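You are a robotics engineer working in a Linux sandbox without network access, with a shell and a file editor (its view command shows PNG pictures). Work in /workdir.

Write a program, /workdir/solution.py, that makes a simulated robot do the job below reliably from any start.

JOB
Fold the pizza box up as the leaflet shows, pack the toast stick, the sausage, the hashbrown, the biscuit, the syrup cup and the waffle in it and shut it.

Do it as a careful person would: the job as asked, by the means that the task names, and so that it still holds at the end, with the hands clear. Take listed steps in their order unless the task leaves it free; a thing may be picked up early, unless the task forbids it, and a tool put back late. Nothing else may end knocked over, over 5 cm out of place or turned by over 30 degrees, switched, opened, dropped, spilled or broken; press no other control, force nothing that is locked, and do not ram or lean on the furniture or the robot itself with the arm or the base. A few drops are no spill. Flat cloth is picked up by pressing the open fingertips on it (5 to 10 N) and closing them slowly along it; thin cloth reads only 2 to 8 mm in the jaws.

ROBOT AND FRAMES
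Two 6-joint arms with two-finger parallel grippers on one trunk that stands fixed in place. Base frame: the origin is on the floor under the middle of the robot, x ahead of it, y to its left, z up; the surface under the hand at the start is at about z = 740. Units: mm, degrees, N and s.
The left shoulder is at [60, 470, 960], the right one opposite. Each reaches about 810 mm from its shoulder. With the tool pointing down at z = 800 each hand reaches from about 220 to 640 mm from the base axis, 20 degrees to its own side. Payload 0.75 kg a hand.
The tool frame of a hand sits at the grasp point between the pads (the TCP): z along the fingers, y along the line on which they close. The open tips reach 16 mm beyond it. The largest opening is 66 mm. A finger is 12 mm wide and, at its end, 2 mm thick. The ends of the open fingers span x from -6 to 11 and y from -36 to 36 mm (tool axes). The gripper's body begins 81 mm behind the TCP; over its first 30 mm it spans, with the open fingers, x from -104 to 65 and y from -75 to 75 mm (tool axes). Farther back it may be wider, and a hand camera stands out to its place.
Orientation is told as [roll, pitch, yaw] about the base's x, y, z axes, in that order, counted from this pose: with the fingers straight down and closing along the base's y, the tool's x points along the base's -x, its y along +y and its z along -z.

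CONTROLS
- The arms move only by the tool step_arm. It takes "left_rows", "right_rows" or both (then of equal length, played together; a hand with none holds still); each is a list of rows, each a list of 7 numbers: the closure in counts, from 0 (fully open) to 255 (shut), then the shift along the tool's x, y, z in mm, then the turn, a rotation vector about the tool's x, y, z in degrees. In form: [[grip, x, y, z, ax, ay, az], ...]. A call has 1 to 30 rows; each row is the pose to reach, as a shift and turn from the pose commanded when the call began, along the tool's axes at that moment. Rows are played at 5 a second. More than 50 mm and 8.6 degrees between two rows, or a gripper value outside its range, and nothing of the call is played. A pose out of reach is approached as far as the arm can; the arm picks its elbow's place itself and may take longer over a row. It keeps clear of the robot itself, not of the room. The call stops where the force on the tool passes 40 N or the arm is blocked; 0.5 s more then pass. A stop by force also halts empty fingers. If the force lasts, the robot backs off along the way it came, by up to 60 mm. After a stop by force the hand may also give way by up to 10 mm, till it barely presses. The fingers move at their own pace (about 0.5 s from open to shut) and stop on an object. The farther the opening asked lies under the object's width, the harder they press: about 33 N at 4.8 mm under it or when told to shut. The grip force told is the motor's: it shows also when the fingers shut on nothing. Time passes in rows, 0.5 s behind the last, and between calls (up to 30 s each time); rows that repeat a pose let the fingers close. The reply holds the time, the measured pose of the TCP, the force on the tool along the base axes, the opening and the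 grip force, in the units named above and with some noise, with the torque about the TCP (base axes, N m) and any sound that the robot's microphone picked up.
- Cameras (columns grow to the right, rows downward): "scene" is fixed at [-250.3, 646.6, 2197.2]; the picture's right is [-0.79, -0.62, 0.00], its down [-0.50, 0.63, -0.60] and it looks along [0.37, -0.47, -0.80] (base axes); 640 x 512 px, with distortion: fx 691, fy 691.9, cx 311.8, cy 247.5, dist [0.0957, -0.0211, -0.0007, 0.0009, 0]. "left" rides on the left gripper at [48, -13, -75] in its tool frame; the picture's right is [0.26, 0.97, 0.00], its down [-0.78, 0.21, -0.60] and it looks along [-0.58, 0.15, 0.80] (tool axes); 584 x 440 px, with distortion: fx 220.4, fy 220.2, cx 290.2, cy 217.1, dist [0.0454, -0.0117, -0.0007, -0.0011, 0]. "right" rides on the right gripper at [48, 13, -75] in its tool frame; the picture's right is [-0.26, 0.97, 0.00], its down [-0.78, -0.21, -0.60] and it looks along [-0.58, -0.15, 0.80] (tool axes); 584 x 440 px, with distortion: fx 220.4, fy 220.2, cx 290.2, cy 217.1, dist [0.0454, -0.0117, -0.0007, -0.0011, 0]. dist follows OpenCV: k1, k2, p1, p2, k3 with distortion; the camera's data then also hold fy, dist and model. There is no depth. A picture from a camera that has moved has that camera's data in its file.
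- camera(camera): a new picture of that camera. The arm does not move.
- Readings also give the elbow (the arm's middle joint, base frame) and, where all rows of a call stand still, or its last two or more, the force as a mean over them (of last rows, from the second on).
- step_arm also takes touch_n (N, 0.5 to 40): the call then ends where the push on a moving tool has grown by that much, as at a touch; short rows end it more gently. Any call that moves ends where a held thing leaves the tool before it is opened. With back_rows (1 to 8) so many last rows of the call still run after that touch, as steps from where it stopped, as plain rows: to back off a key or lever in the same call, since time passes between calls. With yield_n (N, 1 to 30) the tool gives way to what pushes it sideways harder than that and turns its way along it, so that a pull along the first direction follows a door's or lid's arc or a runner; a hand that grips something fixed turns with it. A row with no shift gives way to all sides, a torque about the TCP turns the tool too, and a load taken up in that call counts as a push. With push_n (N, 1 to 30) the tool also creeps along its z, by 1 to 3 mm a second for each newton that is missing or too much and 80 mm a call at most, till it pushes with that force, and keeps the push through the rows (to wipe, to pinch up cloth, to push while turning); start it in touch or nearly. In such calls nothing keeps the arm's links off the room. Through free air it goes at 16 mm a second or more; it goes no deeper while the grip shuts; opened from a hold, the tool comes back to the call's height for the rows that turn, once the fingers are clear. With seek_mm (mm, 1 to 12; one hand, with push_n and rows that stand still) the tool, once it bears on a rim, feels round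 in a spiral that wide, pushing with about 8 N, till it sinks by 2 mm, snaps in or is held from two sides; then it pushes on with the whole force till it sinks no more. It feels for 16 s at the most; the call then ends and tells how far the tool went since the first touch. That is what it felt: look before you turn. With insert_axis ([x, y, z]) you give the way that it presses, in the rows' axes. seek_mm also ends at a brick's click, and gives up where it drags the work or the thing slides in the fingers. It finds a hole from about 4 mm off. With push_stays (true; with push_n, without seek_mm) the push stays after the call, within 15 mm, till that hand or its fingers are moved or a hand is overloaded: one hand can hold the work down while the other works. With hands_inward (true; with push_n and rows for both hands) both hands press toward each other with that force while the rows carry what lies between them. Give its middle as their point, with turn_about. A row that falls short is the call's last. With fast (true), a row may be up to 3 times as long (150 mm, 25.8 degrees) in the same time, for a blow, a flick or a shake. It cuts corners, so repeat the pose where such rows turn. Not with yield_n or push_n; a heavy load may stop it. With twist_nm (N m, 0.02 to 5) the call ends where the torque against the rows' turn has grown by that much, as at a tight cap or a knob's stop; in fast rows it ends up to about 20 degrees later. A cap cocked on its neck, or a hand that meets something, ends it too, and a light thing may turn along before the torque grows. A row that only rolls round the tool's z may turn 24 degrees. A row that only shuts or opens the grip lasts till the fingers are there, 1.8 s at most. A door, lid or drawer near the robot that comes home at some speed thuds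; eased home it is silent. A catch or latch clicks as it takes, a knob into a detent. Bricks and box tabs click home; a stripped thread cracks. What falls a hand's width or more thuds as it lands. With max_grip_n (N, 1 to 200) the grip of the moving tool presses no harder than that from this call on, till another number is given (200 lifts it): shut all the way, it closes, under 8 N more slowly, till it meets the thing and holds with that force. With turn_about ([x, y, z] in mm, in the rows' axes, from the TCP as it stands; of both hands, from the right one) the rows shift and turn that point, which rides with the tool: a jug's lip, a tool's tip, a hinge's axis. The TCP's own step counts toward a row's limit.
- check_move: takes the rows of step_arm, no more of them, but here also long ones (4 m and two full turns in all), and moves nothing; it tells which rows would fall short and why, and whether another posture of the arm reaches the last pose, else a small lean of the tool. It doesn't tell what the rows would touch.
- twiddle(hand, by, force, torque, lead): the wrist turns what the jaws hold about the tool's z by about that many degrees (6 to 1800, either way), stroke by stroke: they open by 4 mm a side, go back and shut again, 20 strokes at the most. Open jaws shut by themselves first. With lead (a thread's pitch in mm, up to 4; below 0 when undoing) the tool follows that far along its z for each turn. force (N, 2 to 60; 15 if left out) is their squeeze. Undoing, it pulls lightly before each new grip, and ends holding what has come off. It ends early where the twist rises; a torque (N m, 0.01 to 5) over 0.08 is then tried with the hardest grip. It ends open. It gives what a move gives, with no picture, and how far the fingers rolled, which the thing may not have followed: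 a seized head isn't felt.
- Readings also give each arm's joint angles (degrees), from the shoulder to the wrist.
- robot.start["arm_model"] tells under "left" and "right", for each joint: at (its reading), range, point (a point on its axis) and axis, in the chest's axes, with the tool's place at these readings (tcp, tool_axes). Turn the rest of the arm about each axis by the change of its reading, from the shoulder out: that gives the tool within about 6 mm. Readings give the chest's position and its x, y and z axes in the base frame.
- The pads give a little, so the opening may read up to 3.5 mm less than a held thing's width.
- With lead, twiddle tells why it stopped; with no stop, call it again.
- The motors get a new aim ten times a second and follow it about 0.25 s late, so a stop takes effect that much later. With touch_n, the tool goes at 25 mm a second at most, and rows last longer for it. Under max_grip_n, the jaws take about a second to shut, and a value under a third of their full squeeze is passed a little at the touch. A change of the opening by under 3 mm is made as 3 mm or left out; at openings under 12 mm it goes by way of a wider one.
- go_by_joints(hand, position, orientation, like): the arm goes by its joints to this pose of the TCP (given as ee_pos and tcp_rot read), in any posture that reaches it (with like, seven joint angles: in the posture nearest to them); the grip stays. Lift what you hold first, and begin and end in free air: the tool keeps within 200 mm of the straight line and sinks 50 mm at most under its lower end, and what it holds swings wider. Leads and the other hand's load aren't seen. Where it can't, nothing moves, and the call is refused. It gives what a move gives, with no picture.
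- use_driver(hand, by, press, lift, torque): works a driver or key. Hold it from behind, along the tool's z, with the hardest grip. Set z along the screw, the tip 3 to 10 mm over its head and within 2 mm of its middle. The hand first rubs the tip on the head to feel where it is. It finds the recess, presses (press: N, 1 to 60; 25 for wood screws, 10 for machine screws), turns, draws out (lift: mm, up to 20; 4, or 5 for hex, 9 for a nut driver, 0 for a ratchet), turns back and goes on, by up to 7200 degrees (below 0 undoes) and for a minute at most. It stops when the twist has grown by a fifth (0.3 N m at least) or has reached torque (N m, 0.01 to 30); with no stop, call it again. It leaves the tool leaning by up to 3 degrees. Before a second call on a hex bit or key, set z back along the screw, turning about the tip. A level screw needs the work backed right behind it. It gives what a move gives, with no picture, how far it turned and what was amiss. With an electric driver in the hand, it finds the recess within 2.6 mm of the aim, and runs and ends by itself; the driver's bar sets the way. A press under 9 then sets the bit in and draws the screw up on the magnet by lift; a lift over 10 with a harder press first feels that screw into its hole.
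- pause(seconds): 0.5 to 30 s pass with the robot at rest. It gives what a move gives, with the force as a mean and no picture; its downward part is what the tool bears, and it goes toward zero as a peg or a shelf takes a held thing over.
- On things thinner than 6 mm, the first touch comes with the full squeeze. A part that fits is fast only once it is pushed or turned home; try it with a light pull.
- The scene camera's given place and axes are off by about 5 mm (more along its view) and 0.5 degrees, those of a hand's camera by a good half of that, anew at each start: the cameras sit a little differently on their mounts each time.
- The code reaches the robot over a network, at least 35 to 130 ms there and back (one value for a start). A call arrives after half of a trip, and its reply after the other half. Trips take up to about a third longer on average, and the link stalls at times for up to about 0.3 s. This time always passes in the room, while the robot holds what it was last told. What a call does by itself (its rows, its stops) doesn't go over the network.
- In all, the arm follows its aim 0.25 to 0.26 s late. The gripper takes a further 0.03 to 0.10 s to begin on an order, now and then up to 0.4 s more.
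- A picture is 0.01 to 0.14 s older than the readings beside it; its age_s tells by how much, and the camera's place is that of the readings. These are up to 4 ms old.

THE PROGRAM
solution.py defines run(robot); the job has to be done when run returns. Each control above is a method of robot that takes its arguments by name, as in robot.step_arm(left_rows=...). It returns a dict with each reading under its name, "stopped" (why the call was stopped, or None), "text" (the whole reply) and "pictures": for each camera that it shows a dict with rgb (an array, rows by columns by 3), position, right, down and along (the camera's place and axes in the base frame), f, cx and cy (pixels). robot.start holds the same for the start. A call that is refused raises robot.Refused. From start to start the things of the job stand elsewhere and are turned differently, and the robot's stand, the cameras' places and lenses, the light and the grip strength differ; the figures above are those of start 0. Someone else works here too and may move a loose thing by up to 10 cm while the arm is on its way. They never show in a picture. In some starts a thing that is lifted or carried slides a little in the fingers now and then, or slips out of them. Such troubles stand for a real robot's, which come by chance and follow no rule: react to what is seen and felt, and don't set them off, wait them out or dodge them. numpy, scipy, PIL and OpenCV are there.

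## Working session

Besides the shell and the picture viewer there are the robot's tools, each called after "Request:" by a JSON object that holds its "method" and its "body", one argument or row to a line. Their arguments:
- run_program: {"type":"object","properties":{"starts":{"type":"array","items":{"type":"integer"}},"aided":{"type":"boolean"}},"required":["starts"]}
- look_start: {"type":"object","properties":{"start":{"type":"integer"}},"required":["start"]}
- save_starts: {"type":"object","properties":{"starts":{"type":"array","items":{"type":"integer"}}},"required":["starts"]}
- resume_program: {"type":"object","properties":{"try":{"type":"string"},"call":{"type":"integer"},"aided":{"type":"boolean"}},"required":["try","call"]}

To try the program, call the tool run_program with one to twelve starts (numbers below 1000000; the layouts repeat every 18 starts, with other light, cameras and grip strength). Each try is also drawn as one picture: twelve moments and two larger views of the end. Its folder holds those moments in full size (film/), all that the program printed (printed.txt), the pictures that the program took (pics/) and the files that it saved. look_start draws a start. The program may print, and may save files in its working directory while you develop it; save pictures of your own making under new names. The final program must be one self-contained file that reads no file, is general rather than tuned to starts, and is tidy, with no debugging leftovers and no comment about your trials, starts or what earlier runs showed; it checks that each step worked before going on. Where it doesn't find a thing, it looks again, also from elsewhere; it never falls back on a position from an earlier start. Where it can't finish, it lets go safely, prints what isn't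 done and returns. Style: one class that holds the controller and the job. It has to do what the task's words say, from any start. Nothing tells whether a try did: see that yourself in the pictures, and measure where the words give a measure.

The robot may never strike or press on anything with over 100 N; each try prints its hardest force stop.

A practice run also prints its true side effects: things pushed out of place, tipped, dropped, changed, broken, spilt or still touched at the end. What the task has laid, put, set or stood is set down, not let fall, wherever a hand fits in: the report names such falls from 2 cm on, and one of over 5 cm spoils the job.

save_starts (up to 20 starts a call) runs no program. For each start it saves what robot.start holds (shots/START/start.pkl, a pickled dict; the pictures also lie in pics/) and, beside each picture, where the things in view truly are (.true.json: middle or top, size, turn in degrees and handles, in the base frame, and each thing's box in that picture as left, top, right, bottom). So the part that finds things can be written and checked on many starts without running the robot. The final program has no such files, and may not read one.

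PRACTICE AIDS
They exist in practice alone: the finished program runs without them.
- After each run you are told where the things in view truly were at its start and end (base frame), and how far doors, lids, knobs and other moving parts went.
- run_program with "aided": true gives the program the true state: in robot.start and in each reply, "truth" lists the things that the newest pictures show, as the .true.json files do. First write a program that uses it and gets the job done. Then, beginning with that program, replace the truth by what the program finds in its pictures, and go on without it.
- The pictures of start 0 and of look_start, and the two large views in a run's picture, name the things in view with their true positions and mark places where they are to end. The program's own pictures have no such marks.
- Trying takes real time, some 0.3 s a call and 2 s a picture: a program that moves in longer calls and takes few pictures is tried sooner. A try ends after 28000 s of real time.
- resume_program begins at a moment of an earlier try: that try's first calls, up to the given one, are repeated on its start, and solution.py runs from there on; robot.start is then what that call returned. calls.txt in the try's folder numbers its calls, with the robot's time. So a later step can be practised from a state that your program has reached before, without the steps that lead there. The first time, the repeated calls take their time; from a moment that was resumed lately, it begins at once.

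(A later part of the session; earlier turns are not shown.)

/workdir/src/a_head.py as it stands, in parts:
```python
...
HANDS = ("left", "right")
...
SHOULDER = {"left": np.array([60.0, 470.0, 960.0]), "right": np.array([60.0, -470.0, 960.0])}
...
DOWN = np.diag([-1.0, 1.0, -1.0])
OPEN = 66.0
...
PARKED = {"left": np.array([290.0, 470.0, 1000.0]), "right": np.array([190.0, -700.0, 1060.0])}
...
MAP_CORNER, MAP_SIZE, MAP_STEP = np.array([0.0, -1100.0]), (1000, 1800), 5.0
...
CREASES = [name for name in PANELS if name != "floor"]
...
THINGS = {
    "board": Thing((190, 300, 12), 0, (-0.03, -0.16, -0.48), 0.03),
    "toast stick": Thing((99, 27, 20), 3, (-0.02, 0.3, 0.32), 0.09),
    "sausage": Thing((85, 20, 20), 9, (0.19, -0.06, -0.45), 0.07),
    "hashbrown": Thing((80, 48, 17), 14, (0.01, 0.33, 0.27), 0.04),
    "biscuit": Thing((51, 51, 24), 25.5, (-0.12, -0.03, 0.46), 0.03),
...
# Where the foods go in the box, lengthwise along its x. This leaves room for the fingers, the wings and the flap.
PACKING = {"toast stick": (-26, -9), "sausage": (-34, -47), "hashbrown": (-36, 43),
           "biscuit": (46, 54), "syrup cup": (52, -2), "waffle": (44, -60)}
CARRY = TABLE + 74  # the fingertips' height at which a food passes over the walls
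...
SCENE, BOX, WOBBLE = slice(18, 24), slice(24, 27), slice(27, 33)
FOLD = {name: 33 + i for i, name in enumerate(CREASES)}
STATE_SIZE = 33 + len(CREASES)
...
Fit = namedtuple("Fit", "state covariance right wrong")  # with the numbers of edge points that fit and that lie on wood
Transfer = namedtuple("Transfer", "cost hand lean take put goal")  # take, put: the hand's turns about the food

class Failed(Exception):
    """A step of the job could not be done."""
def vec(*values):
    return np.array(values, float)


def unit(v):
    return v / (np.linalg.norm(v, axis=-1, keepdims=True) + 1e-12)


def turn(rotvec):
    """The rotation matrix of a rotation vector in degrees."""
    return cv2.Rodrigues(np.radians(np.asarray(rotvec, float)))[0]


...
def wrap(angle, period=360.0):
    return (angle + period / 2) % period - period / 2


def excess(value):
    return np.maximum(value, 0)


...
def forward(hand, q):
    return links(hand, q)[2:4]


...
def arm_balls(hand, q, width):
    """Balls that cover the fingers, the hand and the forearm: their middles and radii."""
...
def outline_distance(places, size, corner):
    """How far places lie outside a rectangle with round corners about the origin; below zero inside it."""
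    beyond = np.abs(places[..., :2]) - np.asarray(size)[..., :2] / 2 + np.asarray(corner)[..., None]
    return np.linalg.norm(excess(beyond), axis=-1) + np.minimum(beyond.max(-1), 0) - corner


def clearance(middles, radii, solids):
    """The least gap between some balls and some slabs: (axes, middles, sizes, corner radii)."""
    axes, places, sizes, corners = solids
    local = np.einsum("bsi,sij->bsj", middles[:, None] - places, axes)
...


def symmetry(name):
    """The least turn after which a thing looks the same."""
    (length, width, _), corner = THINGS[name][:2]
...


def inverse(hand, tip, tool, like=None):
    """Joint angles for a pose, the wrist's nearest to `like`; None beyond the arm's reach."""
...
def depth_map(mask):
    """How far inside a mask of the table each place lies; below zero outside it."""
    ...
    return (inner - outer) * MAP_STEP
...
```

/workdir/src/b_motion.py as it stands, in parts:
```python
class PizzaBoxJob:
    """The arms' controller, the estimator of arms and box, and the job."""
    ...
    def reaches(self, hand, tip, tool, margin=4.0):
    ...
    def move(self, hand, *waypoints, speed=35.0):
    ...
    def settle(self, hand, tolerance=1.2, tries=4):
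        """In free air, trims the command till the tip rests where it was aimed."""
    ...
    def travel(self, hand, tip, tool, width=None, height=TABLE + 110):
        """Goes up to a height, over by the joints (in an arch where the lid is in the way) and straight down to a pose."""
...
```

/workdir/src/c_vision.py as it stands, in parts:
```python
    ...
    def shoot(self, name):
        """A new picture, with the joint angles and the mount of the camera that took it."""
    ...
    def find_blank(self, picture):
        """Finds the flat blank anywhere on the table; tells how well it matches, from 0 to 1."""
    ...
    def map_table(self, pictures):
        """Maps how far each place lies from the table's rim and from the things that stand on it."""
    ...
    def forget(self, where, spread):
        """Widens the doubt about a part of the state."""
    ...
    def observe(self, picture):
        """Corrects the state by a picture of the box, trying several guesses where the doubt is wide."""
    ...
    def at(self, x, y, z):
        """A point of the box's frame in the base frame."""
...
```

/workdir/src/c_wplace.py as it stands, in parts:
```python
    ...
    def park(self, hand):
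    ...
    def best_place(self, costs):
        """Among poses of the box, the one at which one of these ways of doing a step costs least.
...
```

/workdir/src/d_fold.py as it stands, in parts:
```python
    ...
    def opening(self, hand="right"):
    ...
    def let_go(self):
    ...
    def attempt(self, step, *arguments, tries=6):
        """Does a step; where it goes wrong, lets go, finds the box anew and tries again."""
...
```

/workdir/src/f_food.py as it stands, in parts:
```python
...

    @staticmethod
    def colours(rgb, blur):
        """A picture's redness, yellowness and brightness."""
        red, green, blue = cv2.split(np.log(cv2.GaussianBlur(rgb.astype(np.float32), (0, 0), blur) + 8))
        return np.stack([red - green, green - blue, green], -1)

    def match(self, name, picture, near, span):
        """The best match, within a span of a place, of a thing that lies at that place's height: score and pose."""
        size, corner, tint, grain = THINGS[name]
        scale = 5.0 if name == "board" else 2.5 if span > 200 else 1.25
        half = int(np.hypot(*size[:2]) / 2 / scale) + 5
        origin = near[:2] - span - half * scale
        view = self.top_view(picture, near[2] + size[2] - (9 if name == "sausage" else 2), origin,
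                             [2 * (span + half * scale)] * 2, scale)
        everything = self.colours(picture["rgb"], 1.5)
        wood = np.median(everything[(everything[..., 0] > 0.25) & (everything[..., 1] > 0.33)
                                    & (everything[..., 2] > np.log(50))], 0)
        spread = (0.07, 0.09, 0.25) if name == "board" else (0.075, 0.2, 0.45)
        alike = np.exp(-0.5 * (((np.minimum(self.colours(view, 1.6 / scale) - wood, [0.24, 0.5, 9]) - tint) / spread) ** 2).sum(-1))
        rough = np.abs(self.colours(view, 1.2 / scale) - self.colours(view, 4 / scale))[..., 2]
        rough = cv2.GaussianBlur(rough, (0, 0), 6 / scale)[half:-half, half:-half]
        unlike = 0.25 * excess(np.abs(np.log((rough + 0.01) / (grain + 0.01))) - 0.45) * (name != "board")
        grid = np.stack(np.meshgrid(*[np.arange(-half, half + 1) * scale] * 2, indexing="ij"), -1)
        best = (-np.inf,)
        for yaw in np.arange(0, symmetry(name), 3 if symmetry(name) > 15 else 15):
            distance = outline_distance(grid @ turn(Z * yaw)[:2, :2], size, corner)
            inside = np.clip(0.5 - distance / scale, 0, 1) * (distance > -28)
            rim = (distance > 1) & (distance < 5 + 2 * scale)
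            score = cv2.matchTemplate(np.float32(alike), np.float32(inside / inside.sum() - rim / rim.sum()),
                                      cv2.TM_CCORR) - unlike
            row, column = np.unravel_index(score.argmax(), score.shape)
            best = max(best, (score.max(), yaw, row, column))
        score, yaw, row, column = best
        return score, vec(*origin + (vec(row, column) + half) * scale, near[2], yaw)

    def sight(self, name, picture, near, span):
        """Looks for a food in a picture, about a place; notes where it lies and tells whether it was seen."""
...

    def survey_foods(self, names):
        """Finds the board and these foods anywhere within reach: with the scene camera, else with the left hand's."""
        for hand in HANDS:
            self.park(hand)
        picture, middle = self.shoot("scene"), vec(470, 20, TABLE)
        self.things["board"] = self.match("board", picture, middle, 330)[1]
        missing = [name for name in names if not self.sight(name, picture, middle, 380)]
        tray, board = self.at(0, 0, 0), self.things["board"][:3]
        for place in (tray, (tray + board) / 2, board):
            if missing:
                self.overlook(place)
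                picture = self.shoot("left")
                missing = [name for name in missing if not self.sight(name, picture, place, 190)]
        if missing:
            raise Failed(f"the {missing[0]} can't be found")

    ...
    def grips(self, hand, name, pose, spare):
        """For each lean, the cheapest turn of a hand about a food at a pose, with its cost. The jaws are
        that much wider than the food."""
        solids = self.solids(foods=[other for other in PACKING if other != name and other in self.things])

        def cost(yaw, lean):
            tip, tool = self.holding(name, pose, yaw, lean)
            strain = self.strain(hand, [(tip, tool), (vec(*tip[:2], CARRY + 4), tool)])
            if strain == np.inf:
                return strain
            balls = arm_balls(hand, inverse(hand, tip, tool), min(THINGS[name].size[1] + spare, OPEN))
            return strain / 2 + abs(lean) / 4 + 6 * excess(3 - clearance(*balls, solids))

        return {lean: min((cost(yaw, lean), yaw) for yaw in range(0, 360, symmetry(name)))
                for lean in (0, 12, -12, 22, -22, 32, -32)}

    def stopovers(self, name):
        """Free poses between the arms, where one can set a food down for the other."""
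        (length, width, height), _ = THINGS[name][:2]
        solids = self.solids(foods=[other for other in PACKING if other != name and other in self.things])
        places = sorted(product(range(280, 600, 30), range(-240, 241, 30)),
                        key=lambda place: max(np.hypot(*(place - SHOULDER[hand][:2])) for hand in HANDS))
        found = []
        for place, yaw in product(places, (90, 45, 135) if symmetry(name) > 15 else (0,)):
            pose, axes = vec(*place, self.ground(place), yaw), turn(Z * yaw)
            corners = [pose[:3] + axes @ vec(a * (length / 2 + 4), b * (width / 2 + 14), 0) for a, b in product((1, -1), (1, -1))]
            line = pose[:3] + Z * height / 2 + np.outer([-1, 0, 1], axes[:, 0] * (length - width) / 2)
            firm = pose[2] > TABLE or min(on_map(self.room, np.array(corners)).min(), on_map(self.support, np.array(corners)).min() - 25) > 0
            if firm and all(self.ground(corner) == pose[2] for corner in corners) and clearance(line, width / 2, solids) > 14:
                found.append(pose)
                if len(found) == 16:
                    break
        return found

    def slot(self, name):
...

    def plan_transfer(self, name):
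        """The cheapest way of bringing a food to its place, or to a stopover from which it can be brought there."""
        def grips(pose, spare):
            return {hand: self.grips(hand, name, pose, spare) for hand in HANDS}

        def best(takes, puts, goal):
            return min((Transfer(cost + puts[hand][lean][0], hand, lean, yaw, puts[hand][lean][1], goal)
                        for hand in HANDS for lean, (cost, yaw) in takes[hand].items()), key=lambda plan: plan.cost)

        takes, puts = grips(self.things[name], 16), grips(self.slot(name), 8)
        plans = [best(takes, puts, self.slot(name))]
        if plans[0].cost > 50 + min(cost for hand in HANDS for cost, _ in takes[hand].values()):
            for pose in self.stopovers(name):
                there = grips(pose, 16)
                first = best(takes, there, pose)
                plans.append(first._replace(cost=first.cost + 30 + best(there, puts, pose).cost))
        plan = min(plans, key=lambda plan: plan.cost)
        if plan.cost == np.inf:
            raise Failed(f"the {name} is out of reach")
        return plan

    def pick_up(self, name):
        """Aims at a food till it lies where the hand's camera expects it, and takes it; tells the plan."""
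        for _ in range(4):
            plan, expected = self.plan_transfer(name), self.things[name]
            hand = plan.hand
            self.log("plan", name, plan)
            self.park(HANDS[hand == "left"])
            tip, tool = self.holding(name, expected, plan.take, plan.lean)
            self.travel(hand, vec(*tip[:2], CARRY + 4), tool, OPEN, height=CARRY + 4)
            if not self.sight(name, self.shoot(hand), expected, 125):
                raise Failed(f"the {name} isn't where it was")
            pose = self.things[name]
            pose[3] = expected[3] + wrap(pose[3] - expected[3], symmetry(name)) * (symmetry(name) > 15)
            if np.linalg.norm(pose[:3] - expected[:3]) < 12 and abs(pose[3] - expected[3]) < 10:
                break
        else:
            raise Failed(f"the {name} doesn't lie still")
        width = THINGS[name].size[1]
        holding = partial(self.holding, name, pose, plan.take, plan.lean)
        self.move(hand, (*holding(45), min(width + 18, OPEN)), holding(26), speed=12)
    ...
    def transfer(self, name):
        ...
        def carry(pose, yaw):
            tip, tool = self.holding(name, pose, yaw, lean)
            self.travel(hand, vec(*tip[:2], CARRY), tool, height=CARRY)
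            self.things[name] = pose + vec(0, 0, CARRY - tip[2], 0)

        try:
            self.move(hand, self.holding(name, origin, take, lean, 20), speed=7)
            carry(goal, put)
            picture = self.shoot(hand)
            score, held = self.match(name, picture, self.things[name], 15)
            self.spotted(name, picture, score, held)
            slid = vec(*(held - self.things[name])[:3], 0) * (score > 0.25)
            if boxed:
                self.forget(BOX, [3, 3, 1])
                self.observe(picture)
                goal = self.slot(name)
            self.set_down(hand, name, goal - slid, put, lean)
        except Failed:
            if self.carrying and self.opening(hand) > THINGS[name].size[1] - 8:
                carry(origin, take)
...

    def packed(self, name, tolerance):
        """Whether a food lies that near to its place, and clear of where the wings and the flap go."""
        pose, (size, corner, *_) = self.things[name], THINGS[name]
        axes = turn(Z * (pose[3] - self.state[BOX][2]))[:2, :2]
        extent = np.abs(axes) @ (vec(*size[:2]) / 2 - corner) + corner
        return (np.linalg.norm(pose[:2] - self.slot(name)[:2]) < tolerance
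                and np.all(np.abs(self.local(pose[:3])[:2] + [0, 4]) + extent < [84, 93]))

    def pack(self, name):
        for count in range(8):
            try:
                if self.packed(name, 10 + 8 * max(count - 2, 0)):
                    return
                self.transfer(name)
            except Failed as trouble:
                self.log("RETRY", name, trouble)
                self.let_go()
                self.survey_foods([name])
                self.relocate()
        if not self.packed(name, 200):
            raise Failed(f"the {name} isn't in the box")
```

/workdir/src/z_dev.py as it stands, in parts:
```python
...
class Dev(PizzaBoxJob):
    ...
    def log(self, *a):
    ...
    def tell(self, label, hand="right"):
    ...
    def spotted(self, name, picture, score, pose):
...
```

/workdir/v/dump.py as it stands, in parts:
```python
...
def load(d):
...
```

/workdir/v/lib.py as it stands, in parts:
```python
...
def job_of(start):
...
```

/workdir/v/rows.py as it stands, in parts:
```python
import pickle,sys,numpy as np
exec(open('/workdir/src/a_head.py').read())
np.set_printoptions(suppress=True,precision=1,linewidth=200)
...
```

```bash
cd /workdir; python3 - <<'E'
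p='src/f_food.py'; s=open(p).read()
a=s.index('        spread = (0.07'); b=s.index('        rough = np.abs')
s=s[:a]+'''        colours = np.minimum(self.colours(view, 1.6 / scale) - wood, [0.24, 0.5, 9])
        alike, wooden = (np.exp(-0.5 * ((miss / spread) ** 2).sum(-1)) for miss, spread in (
            (colours - tint, (0.075, 0.2, 0.45)), (colours, (0.06, 0.09, 0.3))))
        alike *= 1 - wooden
'''+s[b:]
s=s.replace("* (distance > -28)","* (distance > -28)")
s=s.replace('''            if not self.sight(name, self.shoot(hand), expected, 125):
                raise Failed(f"the {name} isn't where it was")
''','''            self.sight_closely(hand, name, expected)
''')
s=s.replace('''        picture = self.shoot(hand)
        if not self.sight(name, picture, goal, 60):
            raise Failed(f"the {name} isn't where it was set down")
''','''        self.sight_closely(hand, name, goal)
''')
s=s.replace('''    def survey_foods(''','''    def sight_closely(self, hand, name, near):
        """Looks for a food under a hand. Glare may hide it, so the hand also looks from a little aside."""
        tip, tool = forward(hand, self.aim[hand])
        inward = unit((SHOULDER[hand] - tip) * [1, 1, 0])
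        for aside in (0 * Z, 45 * inward + 10 * Z, 25 * inward + 45 * np.cross(Z, inward) + 25 * Z):
            if aside.any():
                self.move(hand, (tip + aside, tool))
            if self.sight(name, self.shoot(hand), near, 125):
                return
        raise Failed(f"the {name} isn't where it was")

    def survey_foods(''')
open(p,'w').write(s)
E
cat > v/g5.py <<'E'
exec(open('/workdir/v/lib.py').read())
import time
ARR={'toast stick':(0,-115,2),'sausage':(-10,-55,-3),'hashbrown':(-45,25,88),'biscuit':(45,25,0),'syrup cup':(-45,120,0),'waffle':(45,112,3)}
PizzaBoxJob.log=lambda *a:None
def layout(k):
    st=pickle.load(open(f'/workdir/shots/{k}/start.pkl','rb')); j=job_of(st); t={}
    for f in glob.glob(f'/workdir/shots/{k}/pics/*.true.json'):
        d=json.load(open(f)); t.update({x['name']:x for x in (d if isinstance(d,list) else d['things'])})
    if 'serving board' in t: b=t['serving board']; c,yaw=vec(*b['centre']),b['yaw']
    else:
        n=next(n for n in ARR if n in t); yaw=t[n]['yaw']-ARR[n][2]; c=vec(*t[n]['centre'])-turn(Z*yaw)@vec(*ARR[n][:2],0)
    j.things={n:vec(*(c+turn(Z*yaw)@vec(*a[:2],0))[:2],752,yaw+a[2]) for n,a in ARR.items()}; j.things['board']=vec(*c[:2],740,yaw)
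    p=dict(st['pictures']['scene'],name='scene'); j.find_blank(p)
    fs=[d for d in sorted(glob.glob('/workdir/runs/068_*')) if int(d[-3:])%18==k]
    if fs:
        p=pickle.load(open(sorted(glob.glob(fs[0]+'/shot*.pkl'))[0],'rb'))[0]; j.map_table([p])
    else:
        j.map_table([p]); edge=int(np.median([np.argmax(j.support[:,i]>0) for i in range(130,170)]))
        g=np.stack(np.meshgrid(*[MAP_CORNER[i]+np.arange(0,MAP_SIZE[i],MAP_STEP) for i in (0,1)],indexing='ij'),-1)
        bd=outline_distance((g-c[:2])@turn(Z*yaw)[:2,:2],(190,300),0)<0
        left=(g[...,1]>-120)&(g[...,0]<edge*5+410)
        j.room=depth_map(((j.room>0)|left)&~bd); j.support=depth_map(((j.support>0)|left&(g[...,0]>edge*5))&~bd)
    j.covariance[:]=np.eye(STATE_SIZE)*0.1
    for h in HANDS: j.aim[h]=inverse(h,PARKED[h],DOWN)
    j.pose=lambda h:(PARKED[h],DOWN)
    return j
if __name__=='__main__':
  mirror=int(sys.argv[1])
  for n in PACKING: PACKING[n]=(PACKING[n][0]*mirror,PACKING[n][1])
  for k in range(18):
    j=layout(k); t0=time.time()
    for n in CREASES: j.state[FOLD[n]]=0 if n in('back','lid') else 65 if n=='flap' else 90
    for _ in range(3): j.state[BOX]=j.best_place([j.back_cost])[0]
    j.state[FOLD['back']],j.state[FOLD['lid']]=35,30
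    out=[]
    for n in PACKING:
        s=''
        for _ in range(4):
            try: pl=j.plan_transfer(n)
            except Failed as e: s+='FAIL'; break
            s+=f"{pl.hand[0].upper()}{pl.cost:.0f}/{pl.lean}"; j.things[n]=pl.goal
            if np.array_equal(pl.goal,j.slot(n)): break
            s+={740:'>t>',743:'>x>',752:'>b>'}[int(pl.goal[2])]
        j.things[n]=j.slot(n); out.append(s)
    print(k,j.state[BOX].astype(int),int(np.linalg.norm(j.at(0,0,0)[:2]-SHOULDER['left'][:2])),' '.join(out),int(time.time()-t0),flush=True)
E
export OMP_NUM_THREADS=1 OPENBLAS_NUM_THREADS=1; (python3 v/g5.py 1 > /tmp/a1.txt 2>&1 & python3 v/g5.py -1 > /tmp/a2.txt 2>&1; wait); cat /tmp/a1.txt; echo; cat /tmp/a2.txt
```

```text
0 [ 329 -203   27] 724 R15/-12 R27/22 L63/0>b>R30/12 R14/-12 L53/-12>b>R9/-12 R64/32 4
1 [393 -43   3] 612 L19/22 L202/22>x>R79/-12 L23/0 L22/-12 L33/-22 L237/-32>t>R119/-32 3
2 [ 474 -154    3] 749 FAIL L56/-12>t>R5/0 L59/-12>t>R19/0 L45/0>t>R10/-12 R16/-22 L70/0>t>R34/0 5
3 [ 397 -116    6] 676 L49/0>b>R19/-22 L51/0>b>R20/22 L67/0>b>R36/12 L31/-22 L46/0>b>R16/-22 L80/0>b>R50/12 5
4 [ 402 -106    0] 670 L48/-22>x>R1/0 L47/0>t>R17/-12 L46/22 L33/22 R35/-32 R61/22 3
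5 [ 341 -142   27] 673 R13/-12 R24/22 L59/0>b>R28/-12 R17/-22 L43/0>b>R9/-12 L85/-12>b>R42/0 5
6 [ 395 -102   15] 663 L49/-22>x>R1/0 L58/-22>x>R9/0 FAIL R23/-32 R27/-32 R47/-12 3
7 [ 326 -117   30] 645 R20/22 L49/0>b>R18/-12 L71/0>b>R40/22 L22/-12 L47/-32 L82/0>b>R46/-12 3
8 [ 355 -196   15] 728 R1/0 R11/0 R42/-22 R21/-32 L33/0>b>R2/0 L66/0>b>R34/0 5
9 [ 443 -221   -6] 791 R3/0 R27/12 R46/-32 L36/0>b>R6/0 L33/0>b>R3/0 L66/0>b>R36/0 7
10 [ 376 -161    0] 706 R23/-32 R31/-32 L70/0>b>R39/-22 R18/-22 L56/-12>b>R18/-22 L94/-12>b>R50/12 5
11 [ 387 -129    3] 682 L54/32>x>R1/0 L64/32>x>R7/0 FAIL L63/-32 R36/-32 R56/-22 4
12 [ 365 -154   27] 694 L63/32>x>R1/0 L45/0>t>R12/0 FAIL L30/-22 L38/0>t>R4/0 L78/-12>t>R36/0 4
13 [ 377 -168   12] 713 FAIL L56/12>t>R9/0 L60/0>t>R24/0 L43/-12>t>R3/0 L37/0>t>R4/0 L74/0>t>R38/0 6
14 [ 369 -162    6] 704 L155/-32>x>R52/0 L66/0>b>R31/-32 L81/0>b>R48/-32 L63/-12>b>R23/-32 L67/0>b>R35/-32 L98/-12>b>R56/-22 6
15 [ 319 -220   33] 738 R17/22 R21/-12 R22/0 R17/-22 R2/0 R54/-22 3
16 [ 341 -130   27] 663 L36/0>t>R4/0 L40/0>t>R9/0 L53/0>t>R22/0 L24/-12 L32/0>t>R1/0 L67/0>t>R36/0 5
17 [ 433 -143   -6] 718 L44/0>t>R11/-12 L44/0>t>R12/0 L57/0>t>R25/0 L45/0>t>R10/-12 L47/-12>t>R8/0 L87/-22>t>R39/0 6

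0 [ 329 -203   27] 724 R14/-12 R27/22 L62/0>b>R30/-12 R15/-22 L53/-12>b>R9/0 R64/32 4
1 [393 -43   3] 612 L47/-12>x>R6/0 L48/0>x>R12/0 L31/12 L5/0 L21/12 L56/22 3
2 [ 474 -154    3] 749 FAIL L57/-12>t>R6/0 L65/-12>t>R25/0 L38/0>t>R3/0 R16/-22 L68/0>t>R33/0 5
3 [ 397 -116    6] 676 L49/0>b>R18/-22 L51/0>b>R20/22 L67/0>b>R36/12 L25/-12 L46/0>b>R16/-22 L80/0>b>R50/12 5
4 [ 402 -106    0] 670 L48/-22>x>R1/0 L47/0>t>R17/-12 FAIL L25/-12 R24/-32 R57/22 3
5 [ 341 -142   27] 673 R13/-12 R26/22 L59/0>b>R28/-12 R18/-22 L43/0>b>R9/0 L85/-12>b>R42/0 5
6 [ 395 -102   15] 663 L49/-22>x>R1/0 L53/22>x>R5/0 FAIL R23/-32 R23/-32 R46/12 3
7 [ 326 -117   30] 645 R20/-22 L49/0>b>R18/-12 L70/0>b>R39/-22 L34/-12 L46/-32 L82/0>b>R46/-12 3
8 [ 355 -196   15] 728 R1/0 R11/0 R41/-22 R21/-32 L33/0>b>R2/0 L66/0>b>R34/0 5
9 [ 443 -221   -6] 791 R3/0 R28/12 R46/-32 L35/0>b>R5/0 L33/0>b>R3/0 L66/0>b>R36/0 7
10 [ 376 -161    0] 706 R23/-32 R30/-32 L70/0>b>R40/-22 R19/-22 L54/-12>b>R16/-22 L94/-12>b>R50/12 5
11 [ 387 -129    3] 682 L54/32>x>R1/0 L62/32>x>R8/0 FAIL L27/12 R23/-32 R55/22 3
12 [ 365 -154   27] 694 L63/32>x>R1/0 L45/0>t>R12/0 FAIL L30/-22 L38/0>t>R4/0 L78/-12>t>R36/0 4
13 [ 377 -168   12] 713 FAIL L56/12>t>R9/0 L60/0>t>R24/0 L34/22 L37/0>t>R4/0 L74/0>t>R38/0 5
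14 [ 369 -162    6] 704 L155/-32>x>R52/0 L63/0>b>R29/-32 L79/0>b>R47/-32 L32/-22 L55/0>b>R23/-32 L98/-12>b>R57/-22 5
15 [ 319 -220   33] 738 R17/22 R16/-12 R21/0 R18/22 R2/0 R54/-22 3
16 [ 341 -130   27] 663 L36/0>t>R4/0 L40/0>t>R9/0 L53/0>t>R22/0 L28/-12 L32/0>t>R1/0 L67/0>t>R36/0 5
17 [ 433 -143   -6] 718 L45/0>t>R11/-12 L44/0>t>R12/0 L60/0>t>R29/-12 L44/0>t>R9/-12 L45/-12>t>R7/0 L87/-22>t>R39/0 6
```

```bash
cd /workdir; python3 - <<'E'
p='src/a_head.py'; s=open(p).read()
s=s.replace('''{"toast stick": (-26, -9), "sausage": (-34, -47), "hashbrown": (-36, 43),
           "biscuit": (46, 54), "syrup cup": (52, -2), "waffle": (44, -60)}''','''{"toast stick": (-27, -8), "sausage": (-35, -46), "hashbrown": (-36, 44),
           "biscuit": (46, 54), "syrup cup": (52, -3), "waffle": (42, -61)}''')
s=s.replace('''"cost hand lean take put goal")  # take, put: the hand's turns about the food''','''"cost name hand take put goal")  # take and put are grips: yaw, lean and roll''')
open(p,'w').write(s)
p='src/f_food.py'; s=open(p).read()
a=s.index('    @staticmethod\n    def holding'); b=s.index('    def stopovers')
s=s[:a]+'''    @staticmethod
    def holding(name, pose, grip, height=0.0):
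        """The hand's pose when it holds a food: turned about it, leaning along it and rolled across it."""
        (yaw, lean, roll), (_, width, thickness) = grip, THINGS[name].size
        tool = turn(Z * (pose[3] + yaw)) @ turn(X * roll) @ turn(Y * lean) @ DOWN
        lowest = 4 + abs(lean) / 14 + abs(tool[2, 1]) * width / 2
        return pose[:3] + Z * (thickness / 2 + height) + tool[:, 2] * (thickness / 2 - lowest) / -tool[2, 2], tool

    def grips(self, hand, name, pose, spare):
        """For each lean, a hand's cheapest grip on a food at a pose, with its cost. The jaws are that much
        wider than the food."""
        solids = self.solids(foods=[other for other in PACKING if other != name])
        width = THINGS[name].size[1]
        rolls = np.array([0, 1, -1] if symmetry(name) > 15 else [0]) * min(350 / width, 13)

        def cost(grip):
            tip, tool = self.holding(name, pose, grip)
            strain = self.strain(hand, [(tip, tool), (vec(*tip[:2], CARRY + 4), tool)])
            if strain == np.inf:
                return strain
            gap = clearance(*arm_balls(hand, inverse(hand, tip, tool), min(width + spare, OPEN)), solids)
            return strain / 2 + abs(grip[1]) / 4 + 35 * bool(grip[2]) + 6 * excess(2 - gap)

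        return {lean: min((cost(grip), grip) for grip in product(range(0, 360, symmetry(name)), [lean], rolls))
                for lean in (0, 12, -12, 22, -22, 32, -32, 40)}

'''+s[b:]
s=s.replace("if other != name and other in self.things]","if other != name]")
a=s.index('    def plan_transfer'); b=s.index('    def pick_up')
s=s[:a]+'''    def plan_transfer(self, name):
        """The cheapest way of bringing a food to its place, or to a stopover from which it can be brought there."""
        def grips(pose, spare):
            return {hand: self.grips(hand, name, pose, spare) for hand in HANDS}

        def best(takes, puts, goal):
            return min((Transfer(cost + puts[hand][lean][0], name, hand, grip, puts[hand][lean][1], goal)
                        for hand in HANDS for lean, (cost, grip) in takes[hand].items()), key=lambda plan: plan.cost)

        takes, puts = grips(self.things[name], 16), grips(self.slot(name), 7)
        plans = [best(takes, puts, self.slot(name))]
        if plans[0].cost > 40 + sum(min(cost for hand in HANDS for cost, _ in ways[hand].values()) for ways in (takes, puts)):
            for pose in self.stopovers(name):
                there = grips(pose, 16)
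                first = best(takes, there, pose)
                plans.append(first._replace(cost=first.cost + 40 + best(there, puts, pose).cost))
        return min(plans, key=lambda plan: plan.cost)

    def next_transfer(self, names):
        """The plan for the first of these foods that is easy to pack, else for the easiest."""
        plans = []
        for name in names:
            plans.append(self.plan_transfer(name))
            if plans[-1].cost < 130:
                break
        plan = min(plans, key=lambda plan: plan.cost)
        if plan.cost == np.inf:
            raise Failed(f"the {plan.name} is out of reach")
        return plan

'''+s[b:]
a=s.index('    def pick_up'); b=s.index('    def packed')
s=s[:a]+'''    def pick_up(self, plan):
        """Takes a food, unless the hand's camera shows that it doesn't lie where the plan has it; tells which."""
        name, hand = plan.name, plan.hand
        expected, width = self.things[name], THINGS[name].size[1]
        self.park(HANDS[hand == "left"])
        tip, tool = self.holding(name, expected, plan.take)
        self.travel(hand, vec(*tip[:2], CARRY + 4), tool, OPEN, height=CARRY + 4)
        self.sight_closely(hand, name, expected)
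        pose = self.things[name]
        pose[3] = expected[3] + wrap(pose[3] - expected[3], symmetry(name)) * (symmetry(name) > 15)
        holding = partial(self.holding, name, pose, plan.take)
        if np.linalg.norm(pose[:3] - expected[:3]) > 12 or abs(pose[3] - expected[3]) > 10 or not self.reaches(hand, *holding(), 1):
            return False
        self.move(hand, (*holding(45), min(width + 18, OPEN)), holding(26), speed=12)
        self.settle(hand)
        self.move(hand, holding(), speed=7)
        self.settle(hand, tries=2)
        self.squeeze = 4.0
        self.grip(hand, 0, rows=6)
        self.tell("gripped " + name, hand)
        if abs(self.opening(hand) - width) > 8:
            raise Failed(f"the {name} isn't between the fingers")
        self.carrying = True
        self.move(hand, holding(20), speed=7)
        return True

    def carry(self, hand, name, pose, grip):
        tip, tool = self.holding(name, pose, grip)
        self.travel(hand, vec(*tip[:2], CARRY), tool, height=CARRY)
        self.things[name] = pose + vec(0, 0, CARRY - tip[2], 0)

    def set_down(self, hand, name, pose, grip):
        """Lowers the food that a hand holds to a pose, lets go and rises."""
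        holding = partial(self.holding, name, pose, grip)
        self.move(hand, holding(55), holding(30), speed=12)
        self.settle(hand)
        self.move(hand, holding(1.5), speed=6)
        self.settle(hand, tries=2)
        self.tell("lowered " + name, hand)
        self.carrying, self.things[name] = False, pose
        self.grip(hand, min(self.opening(hand) + 8, OPEN), rows=3)
        self.move(hand, holding(26), speed=7)
        self.move(hand, holding(55), (*holding(CARRY - pose[2]), OPEN), speed=15)

    def transfer(self, plan):
        """Carries a food to its place in the box or to a stopover, and sees where it has come to lie."""
        _, name, hand, take, put, goal = plan
        boxed = np.array_equal(goal, self.slot(name))
        try:
            if not self.pick_up(plan):
                return
            origin = self.things[name]
            self.carry(hand, name, goal, put)
            picture = self.shoot(hand)
            score, held = self.match(name, picture, self.things[name], 15)
            self.spotted(name, picture, score, held)
            slid = vec(*(held - self.things[name])[:3], 0) * (score > 0.25)
            if boxed:
                self.glance(picture)
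                goal = self.slot(name)
            self.set_down(hand, name, goal - slid, put)
        except Failed:
            if self.carrying and self.opening(hand) > THINGS[name].size[1] - 8:
                self.carry(hand, name, origin, take)
                self.set_down(hand, name, origin, take)
            self.carrying = False
            raise
        self.sight_closely(hand, name, goal)

    def glance(self, picture):
        """Corrects the state by a picture of the box, which may have been nudged; its lid may have crept."""
        self.forget(BOX, [3, 3, 0.9])
        self.forget([FOLD["back"], FOLD["lid"]], 1.5)
        self.observe(picture)

'''+s[b:]
a=s.index('    def pack(self')
s=s[:a]+'''    def pack(self):
        """Packs the foods one by one. After a mishap, all that isn't packed yet is looked for anew."""
        tries, waiting = dict.fromkeys(PACKING, 0), list(PACKING)
        self.attempt(self.survey_foods, waiting, tries=2)
        while waiting:
            plan = self.next_transfer(waiting)
            self.log("plan", plan)
            tries[plan.name] += 1
            if tries[plan.name] > 9:
                raise Failed(f"the {plan.name} isn't packed")
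            try:
                self.transfer(plan)
            except Failed as trouble:
                self.log("RETRY", plan.name, trouble)
                self.let_go()
                self.attempt(self.survey_foods, waiting, tries=2)
            waiting = [name for name in waiting if not self.packed(name, 10 + 15 * excess(tries[name] - 3))]
'''
s=s.replace('''        self.things["board"] = self.match(''','''        self.forget(BOX, [25, 25, 6])
        self.observe(picture)
        self.things["board"] = self.match(''')
open(p,'w').write(s)
p='v/g5.py'; s=open(p).read()
a=s.index("    for n in PACKING:\n        s=''"); b=s.index("    print(k,j.state")
s=s[:a]+'''    waiting=list(PACKING)
    for _ in range(20):
        if not waiting: break
        try: pl=j.next_transfer(waiting)
        except Failed as e: out.append('FAIL'+str(e)); break
        n=pl.name; j.things[n]=pl.goal; done=np.array_equal(pl.goal,j.slot(n))
        out.append(f"{n[:2]}:{pl.hand[0].upper()}{pl.cost:.0f}/{pl.take[1]}"+'r'*bool(pl.take[2])+'p'*bool(pl.put[2])+('' if done else {740:'>t',743:'>x',752:'>b'}[int(pl.goal[2])]))
        if done: waiting.remove(n)
'''+s[b:]
s=s.replace("for k in range(18):","for k in eval(sys.argv[2]):")
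open(p,'w').write(s)
E
export OMP_NUM_THREADS=1 OPENBLAS_NUM_THREADS=1; (python3 v/g5.py 1 'range(9)' > /tmp/a1.txt 2>&1 & python3 v/g5.py 1 'range(9,18)' > /tmp/a2.txt 2>&1; wait); cat /tmp/a1.txt /tmp/a2.txt
```

```text
0 [ 329 -203   27] 724 to:R15/-12 sa:R22/22 ha:L70/0>b ha:R28/12 bi:R14/-12 sy:L63/-12>b sy:R9/-12 wa:R45/32 6
1 [393 -43   3] 612 to:L19/22 sa:L63/12p ha:L20/0 bi:L14/-12 sy:L19/-22 wa:L124/40p 3
2 [ 474 -154    3] 749 to:L96/-22r>t to:R1/0 sa:L62/-12>t sa:R1/0 ha:L66/-12>t ha:R15/0 bi:L55/0>t bi:R10/-12 sy:R16/-22 wa:L60/0>t wa:R14/0 7
3 [ 397 -116    6] 676 to:R42/0r sa:L57/0>b sa:R16/22 ha:L74/0>b ha:R33/12 bi:L24/-22 sy:L56/0>b sy:R16/-22 wa:L71/0>b wa:R30/12 7
4 [ 402 -106    0] 670 to:L58/-22>x to:R1/0 sa:L53/0>t sa:R12/-12 ha:L43/22 bi:L26/22 sy:R32/-32 wa:R40/22 4
5 [ 341 -142   27] 673 to:R13/-12 sa:R20/22 ha:L66/0>b ha:R25/-12 bi:L17/-12 sy:L53/0>b sy:R9/-12 wa:L76/-12>b wa:R22/0 7
6 [ 395 -102   15] 663 to:L58/22>x to:R1/0 sa:L63/-22>x sa:R5/0 ha:L103/12p bi:L21/-22 sy:R27/-32 wa:R28/-12 4
7 [ 326 -117   30] 645 to:R20/22 sa:L54/0>b sa:R14/-12 ha:L78/0>b ha:R37/22 bi:L13/-12 sy:L48/22 wa:L73/0>b wa:R27/-12 6
8 [ 355 -196   15] 728 to:R1/0 sa:R7/0 ha:R40/-22 bi:R21/-32 sy:L43/0>b sy:R2/0 wa:L56/0>b wa:R14/0 7
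9 [ 443 -221   -6] 791 to:R3/0 sa:R23/12 ha:R43/-32 bi:R29/40 sy:L43/0>b sy:R3/0 wa:L57/0>b wa:R16/0 7
10 [ 376 -161    0] 706 to:R23/-32 sa:R26/-32 ha:L77/0>b ha:R37/-22 bi:R18/-22 sy:L64/-12>b sy:R16/22 wa:R81/-32r 7
11 [ 387 -129    3] 682 to:L64/32>x to:R1/0 sa:L69/32>x sa:R2/0 ha:L111/-22p bi:R28/40 sy:R34/-32 wa:R36/-22 4
12 [ 365 -154   27] 694 to:L73/32>x to:R1/0 sa:L50/0>t sa:R8/0 bi:L23/-22 sy:L48/0>t sy:R4/0 wa:L69/-12>t wa:R17/0 ha:L138/40p>t ha:R33/-12 8
13 [ 377 -168   12] 713 to:R60/40 sa:L61/12>t sa:R5/0 ha:L67/0>t ha:R20/0 bi:L51/-12>t bi:R1/0 sy:L47/0>t sy:R4/0 wa:L64/0>t wa:R18/0 9
14 [ 369 -162    6] 704 to:L80/40>x to:R1/0 sa:L71/0>b sa:R27/-32 ha:L88/0>b ha:R46/-32 bi:L56/32 sy:L74/0>b sy:R32/-32 wa:L88/-12>b wa:R36/-22 8
15 [ 319 -220   33] 738 to:R17/22 sa:R17/-12 ha:R19/0 bi:R17/-22 sy:R2/0 wa:R34/-22 3
16 [ 341 -130   27] 663 to:L46/0>t to:R4/0 sa:L45/0>t sa:R4/0 ha:L59/0>t ha:R19/0 bi:L16/-12 sy:L42/0>t sy:R1/0 wa:L57/0>t wa:R17/0 7
17 [ 433 -143   -6] 718 to:L54/0>t to:R11/-12 sa:L49/0>t sa:R8/0 ha:L64/0>t ha:R22/0 bi:L55/0>t bi:R10/-12 sy:L57/-12>t sy:R8/0 wa:L77/-22>t wa:R20/0 9
```

```bash
cd /workdir; grep -E "push|pressed|held|released|rested|back raised|lid free" runs/067_start12/log.txt | sed -E 's/ +/ /g; s/\[ /[/g; s/ (NFE|FFE|front|top|inner)=[0-9]+//g; s/ gf [0-9.]+//' | cut -c1-230 | tail -26
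```

```text
[670 1427s] wing held tip [-87.6 -258.6 24.9] err [2.9 3.4 2.9] w 2.2 F [2. 2.6 0.1] box (402, -95, 741, 4, 0) near=89 lid=-1 NW=90 far=89
[693 1489s] lid free tip [-85.5 -140.4 207.5] err [1.4 -4.5 -0.5] w 30.1 F [-0.4 -0.6 -0.7] box (403, -96, 741, 5, 0) NBE=94 flap=96 NW=92 far=89
[697 1493s] back raised tip [-85.3 -140.2 207.8] err [1.6 -4.4 -0.2] w 30.1 F [-1. 0.4 -0.5] box (399, -90, 741, 5, 0) near=89 lid=30 flap=96 NW=92 far=89
[708 1518s] push (28, 12, 100, 64) tip [-3.5 -229.9 90.1] err [-3.5 0.3 1.6] w 48.0 F [-0.7 0.3 -0.8] box (404, -109, 741, 5, 0) near=89 lid=29 flap=96 NW=92 FW=101
[709 1521s] push (44, 22, 100, 64) tip [0.8 -188.7 129.2] err [0.8 -2.4 -0.5] w 48.0 F [1.1 -1.2 -1.1] box (404, -109, 741, 5, 0) near=89 lid=30 flap=96 NW=92 FW=101
[710 1523s] push (58, 28, 100, 62) tip [3. -145. 150.1] err [3. -2.5 1.9] w 48.0 F [1.6 -0.7 -0.8] box (404, -109, 741, 5, 0) near=89 lid=38 flap=96 NW=92 FW=101
[711 1525s] push (70, 32, 100, 58) tip [0.7 -105.2 153.9] err [0.7 -1.1 1.4] w 48.0 F [0.2 -0.2 -0.7] box (404, -109, 741, 5, 0) near=89 lid=44 flap=96 NW=92 FW=101
[712 1528s] push (80, 36, 100, 54) tip [1.5 -71.4 148.6] err [1.5 -0. 0.4] w 51.1 F [0.9 -0.6 -0.3] box (404, -109, 741, 5, 0) lid=49 flap=96 NW=92 FW=101 back=71
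[713 1530s] push (86, 42, 100, 48) tip [1.2 -47.4 139.5] err [1.2 -0. 0.9] w 51.1 F [-0.3 -0.6 -0.4] box (404, -109, 741, 5, 0) lid=52 flap=96 NW=92 FW=101 back=78
[719 1537s] push (87, 50, 100, 40) tip [0.9 -35.2 131.1] err [0.9 -0.8 2.5] w 51.1 F [-1.4 -0.7 1.5] box (399, -90, 741, 5, 0) lid=56 flap=96 NW=92 FW=101 back=75
[720 1538s] push (87, 58, 100, 34) tip [1.7 -24. 122.4] err [1.7 1.1 4.2] w 49.0 F [0.8 0.2 3.1] box (399, -90, 741, 5, 0) lid=56 flap=96 NW=93 FW=98 back=81
[721 1540s] push (87, 66, 100, 28) tip [1.3 -19.7 104.3] err [1.3 -2.3 -2.2] w 49.0 F [0.3 -0.2 1.3] box (399, -90, 741, 5, 0) lid=62 flap=96 NW=95 FW=99 back=84
[722 1542s] push (87, 72, 100, 22) tip [1. -15.8 97.8] err [1. -3.1 0.7] w 49.0 F [-0.6 -0.9 0.2] box (399, -90, 741, 5, 0) lid=63 flap=96 NW=95 FW=99 back=88
[723 1543s] push (88, 78, 100, 18) tip [1.5 -9.7 84.1] err [1.5 -2.2 -1.7] w 49.0 F [-0.2 -0.1 -0.2] box (399, -90, 741, 5, 0) lid=69 flap=96 NW=95 FW=99 back=90
[724 1545s] push (89, 84, 100, 14) tip [2.3 -6.7 73.6] err [2.3 -2.9 -0.2] w 49.0 F [1.2 1.3 0.7] box (399, -90, 741, 5, 0) lid=77 flap=96 NW=95 FW=99 back=90
[725 1546s] push (90, 88, 100, 12) tip [2.3 -5.5 65.3] err [2.3 -3.7 0.1] w 49.0 F [-1.5 -0.2 0.6] box (399, -90, 741, 5, 0) lid=83 flap=96 NW=95 FW=99 back=90
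[729 1552s] pressed tip [-0.1 -9.1 53.1] err [-0.1 -7.6 -8.6] w 49.0 F [-0.3 0.8 7.3] box (398, -92, 741, 5, 0) lid=93 flap=96 NW=95 FW=99 back=89
[732 1578s] held tip [0.1 -8.8 53. ] err [0.1 -7.3 -8.7] w 49.0 F [-0.9 -0.1 8.8] box (398, -92, 741, 5, 0) lid=93 flap=96 NW=95 FW=99 back=89
[733 1579s] released 2 tip [3.4 -6.2 61.5] err [3.4 -4.7 -2.2] w 49.0 F [1.3 1.8 0.7] box (400, -90, 741, 5, 0) lid=88 flap=96 NW=95 FW=99 back=88
[734 1580s] released 5 tip [3.7 -7.1 64.4] err [3.7 -5.6 -2.3] w 49.0 F [-0.8 -0.1 0.5] box (400, -90, 741, 5, 0) lid=86 flap=96 NW=95 FW=99 back=88
[735 1582s] released 10 tip [4.1 -6.5 70.8] err [4.1 -5. -0.9] w 49.0 F [2.7 1.6 -0.4] box (400, -90, 741, 5, 0) lid=83 flap=96 NW=95 FW=99 back=87
[736 1583s] released 20 tip [3.9 -7. 79.3] err [3.9 -5.5 -2.4] w 49.0 F [2.4 1.2 -0.1] box (399, -90, 741, 5, 0) lid=78 flap=96 NW=95 FW=98 back=86
[737 1586s] released 40 tip [3.6 -7.2 98.9] err [3.6 -5.7 -2.8] w 49.0 F [0.2 -0.6 -0.9] box (399, -90, 741, 5, 0) lid=69 flap=96 NW=95 FW=98 back=85
[738 1590s] released 80 tip [3.7 -6.7 139. ] err [3.7 -5.2 -2.7] w 49.0 F [1.5 2. -0.2] box (399, -90, 741, 5, 0) lid=64 flap=96 NW=95 FW=98 back=84
[739 1600s] rested tip [3.3 -6.9 139.2] err [3.3 -5.4 -2.5] w 49.0 F [0.7 0.7 0. ] box (399, -90, 741, 5, 0) lid=64 flap=96 NW=95 FW=98 back=84
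```

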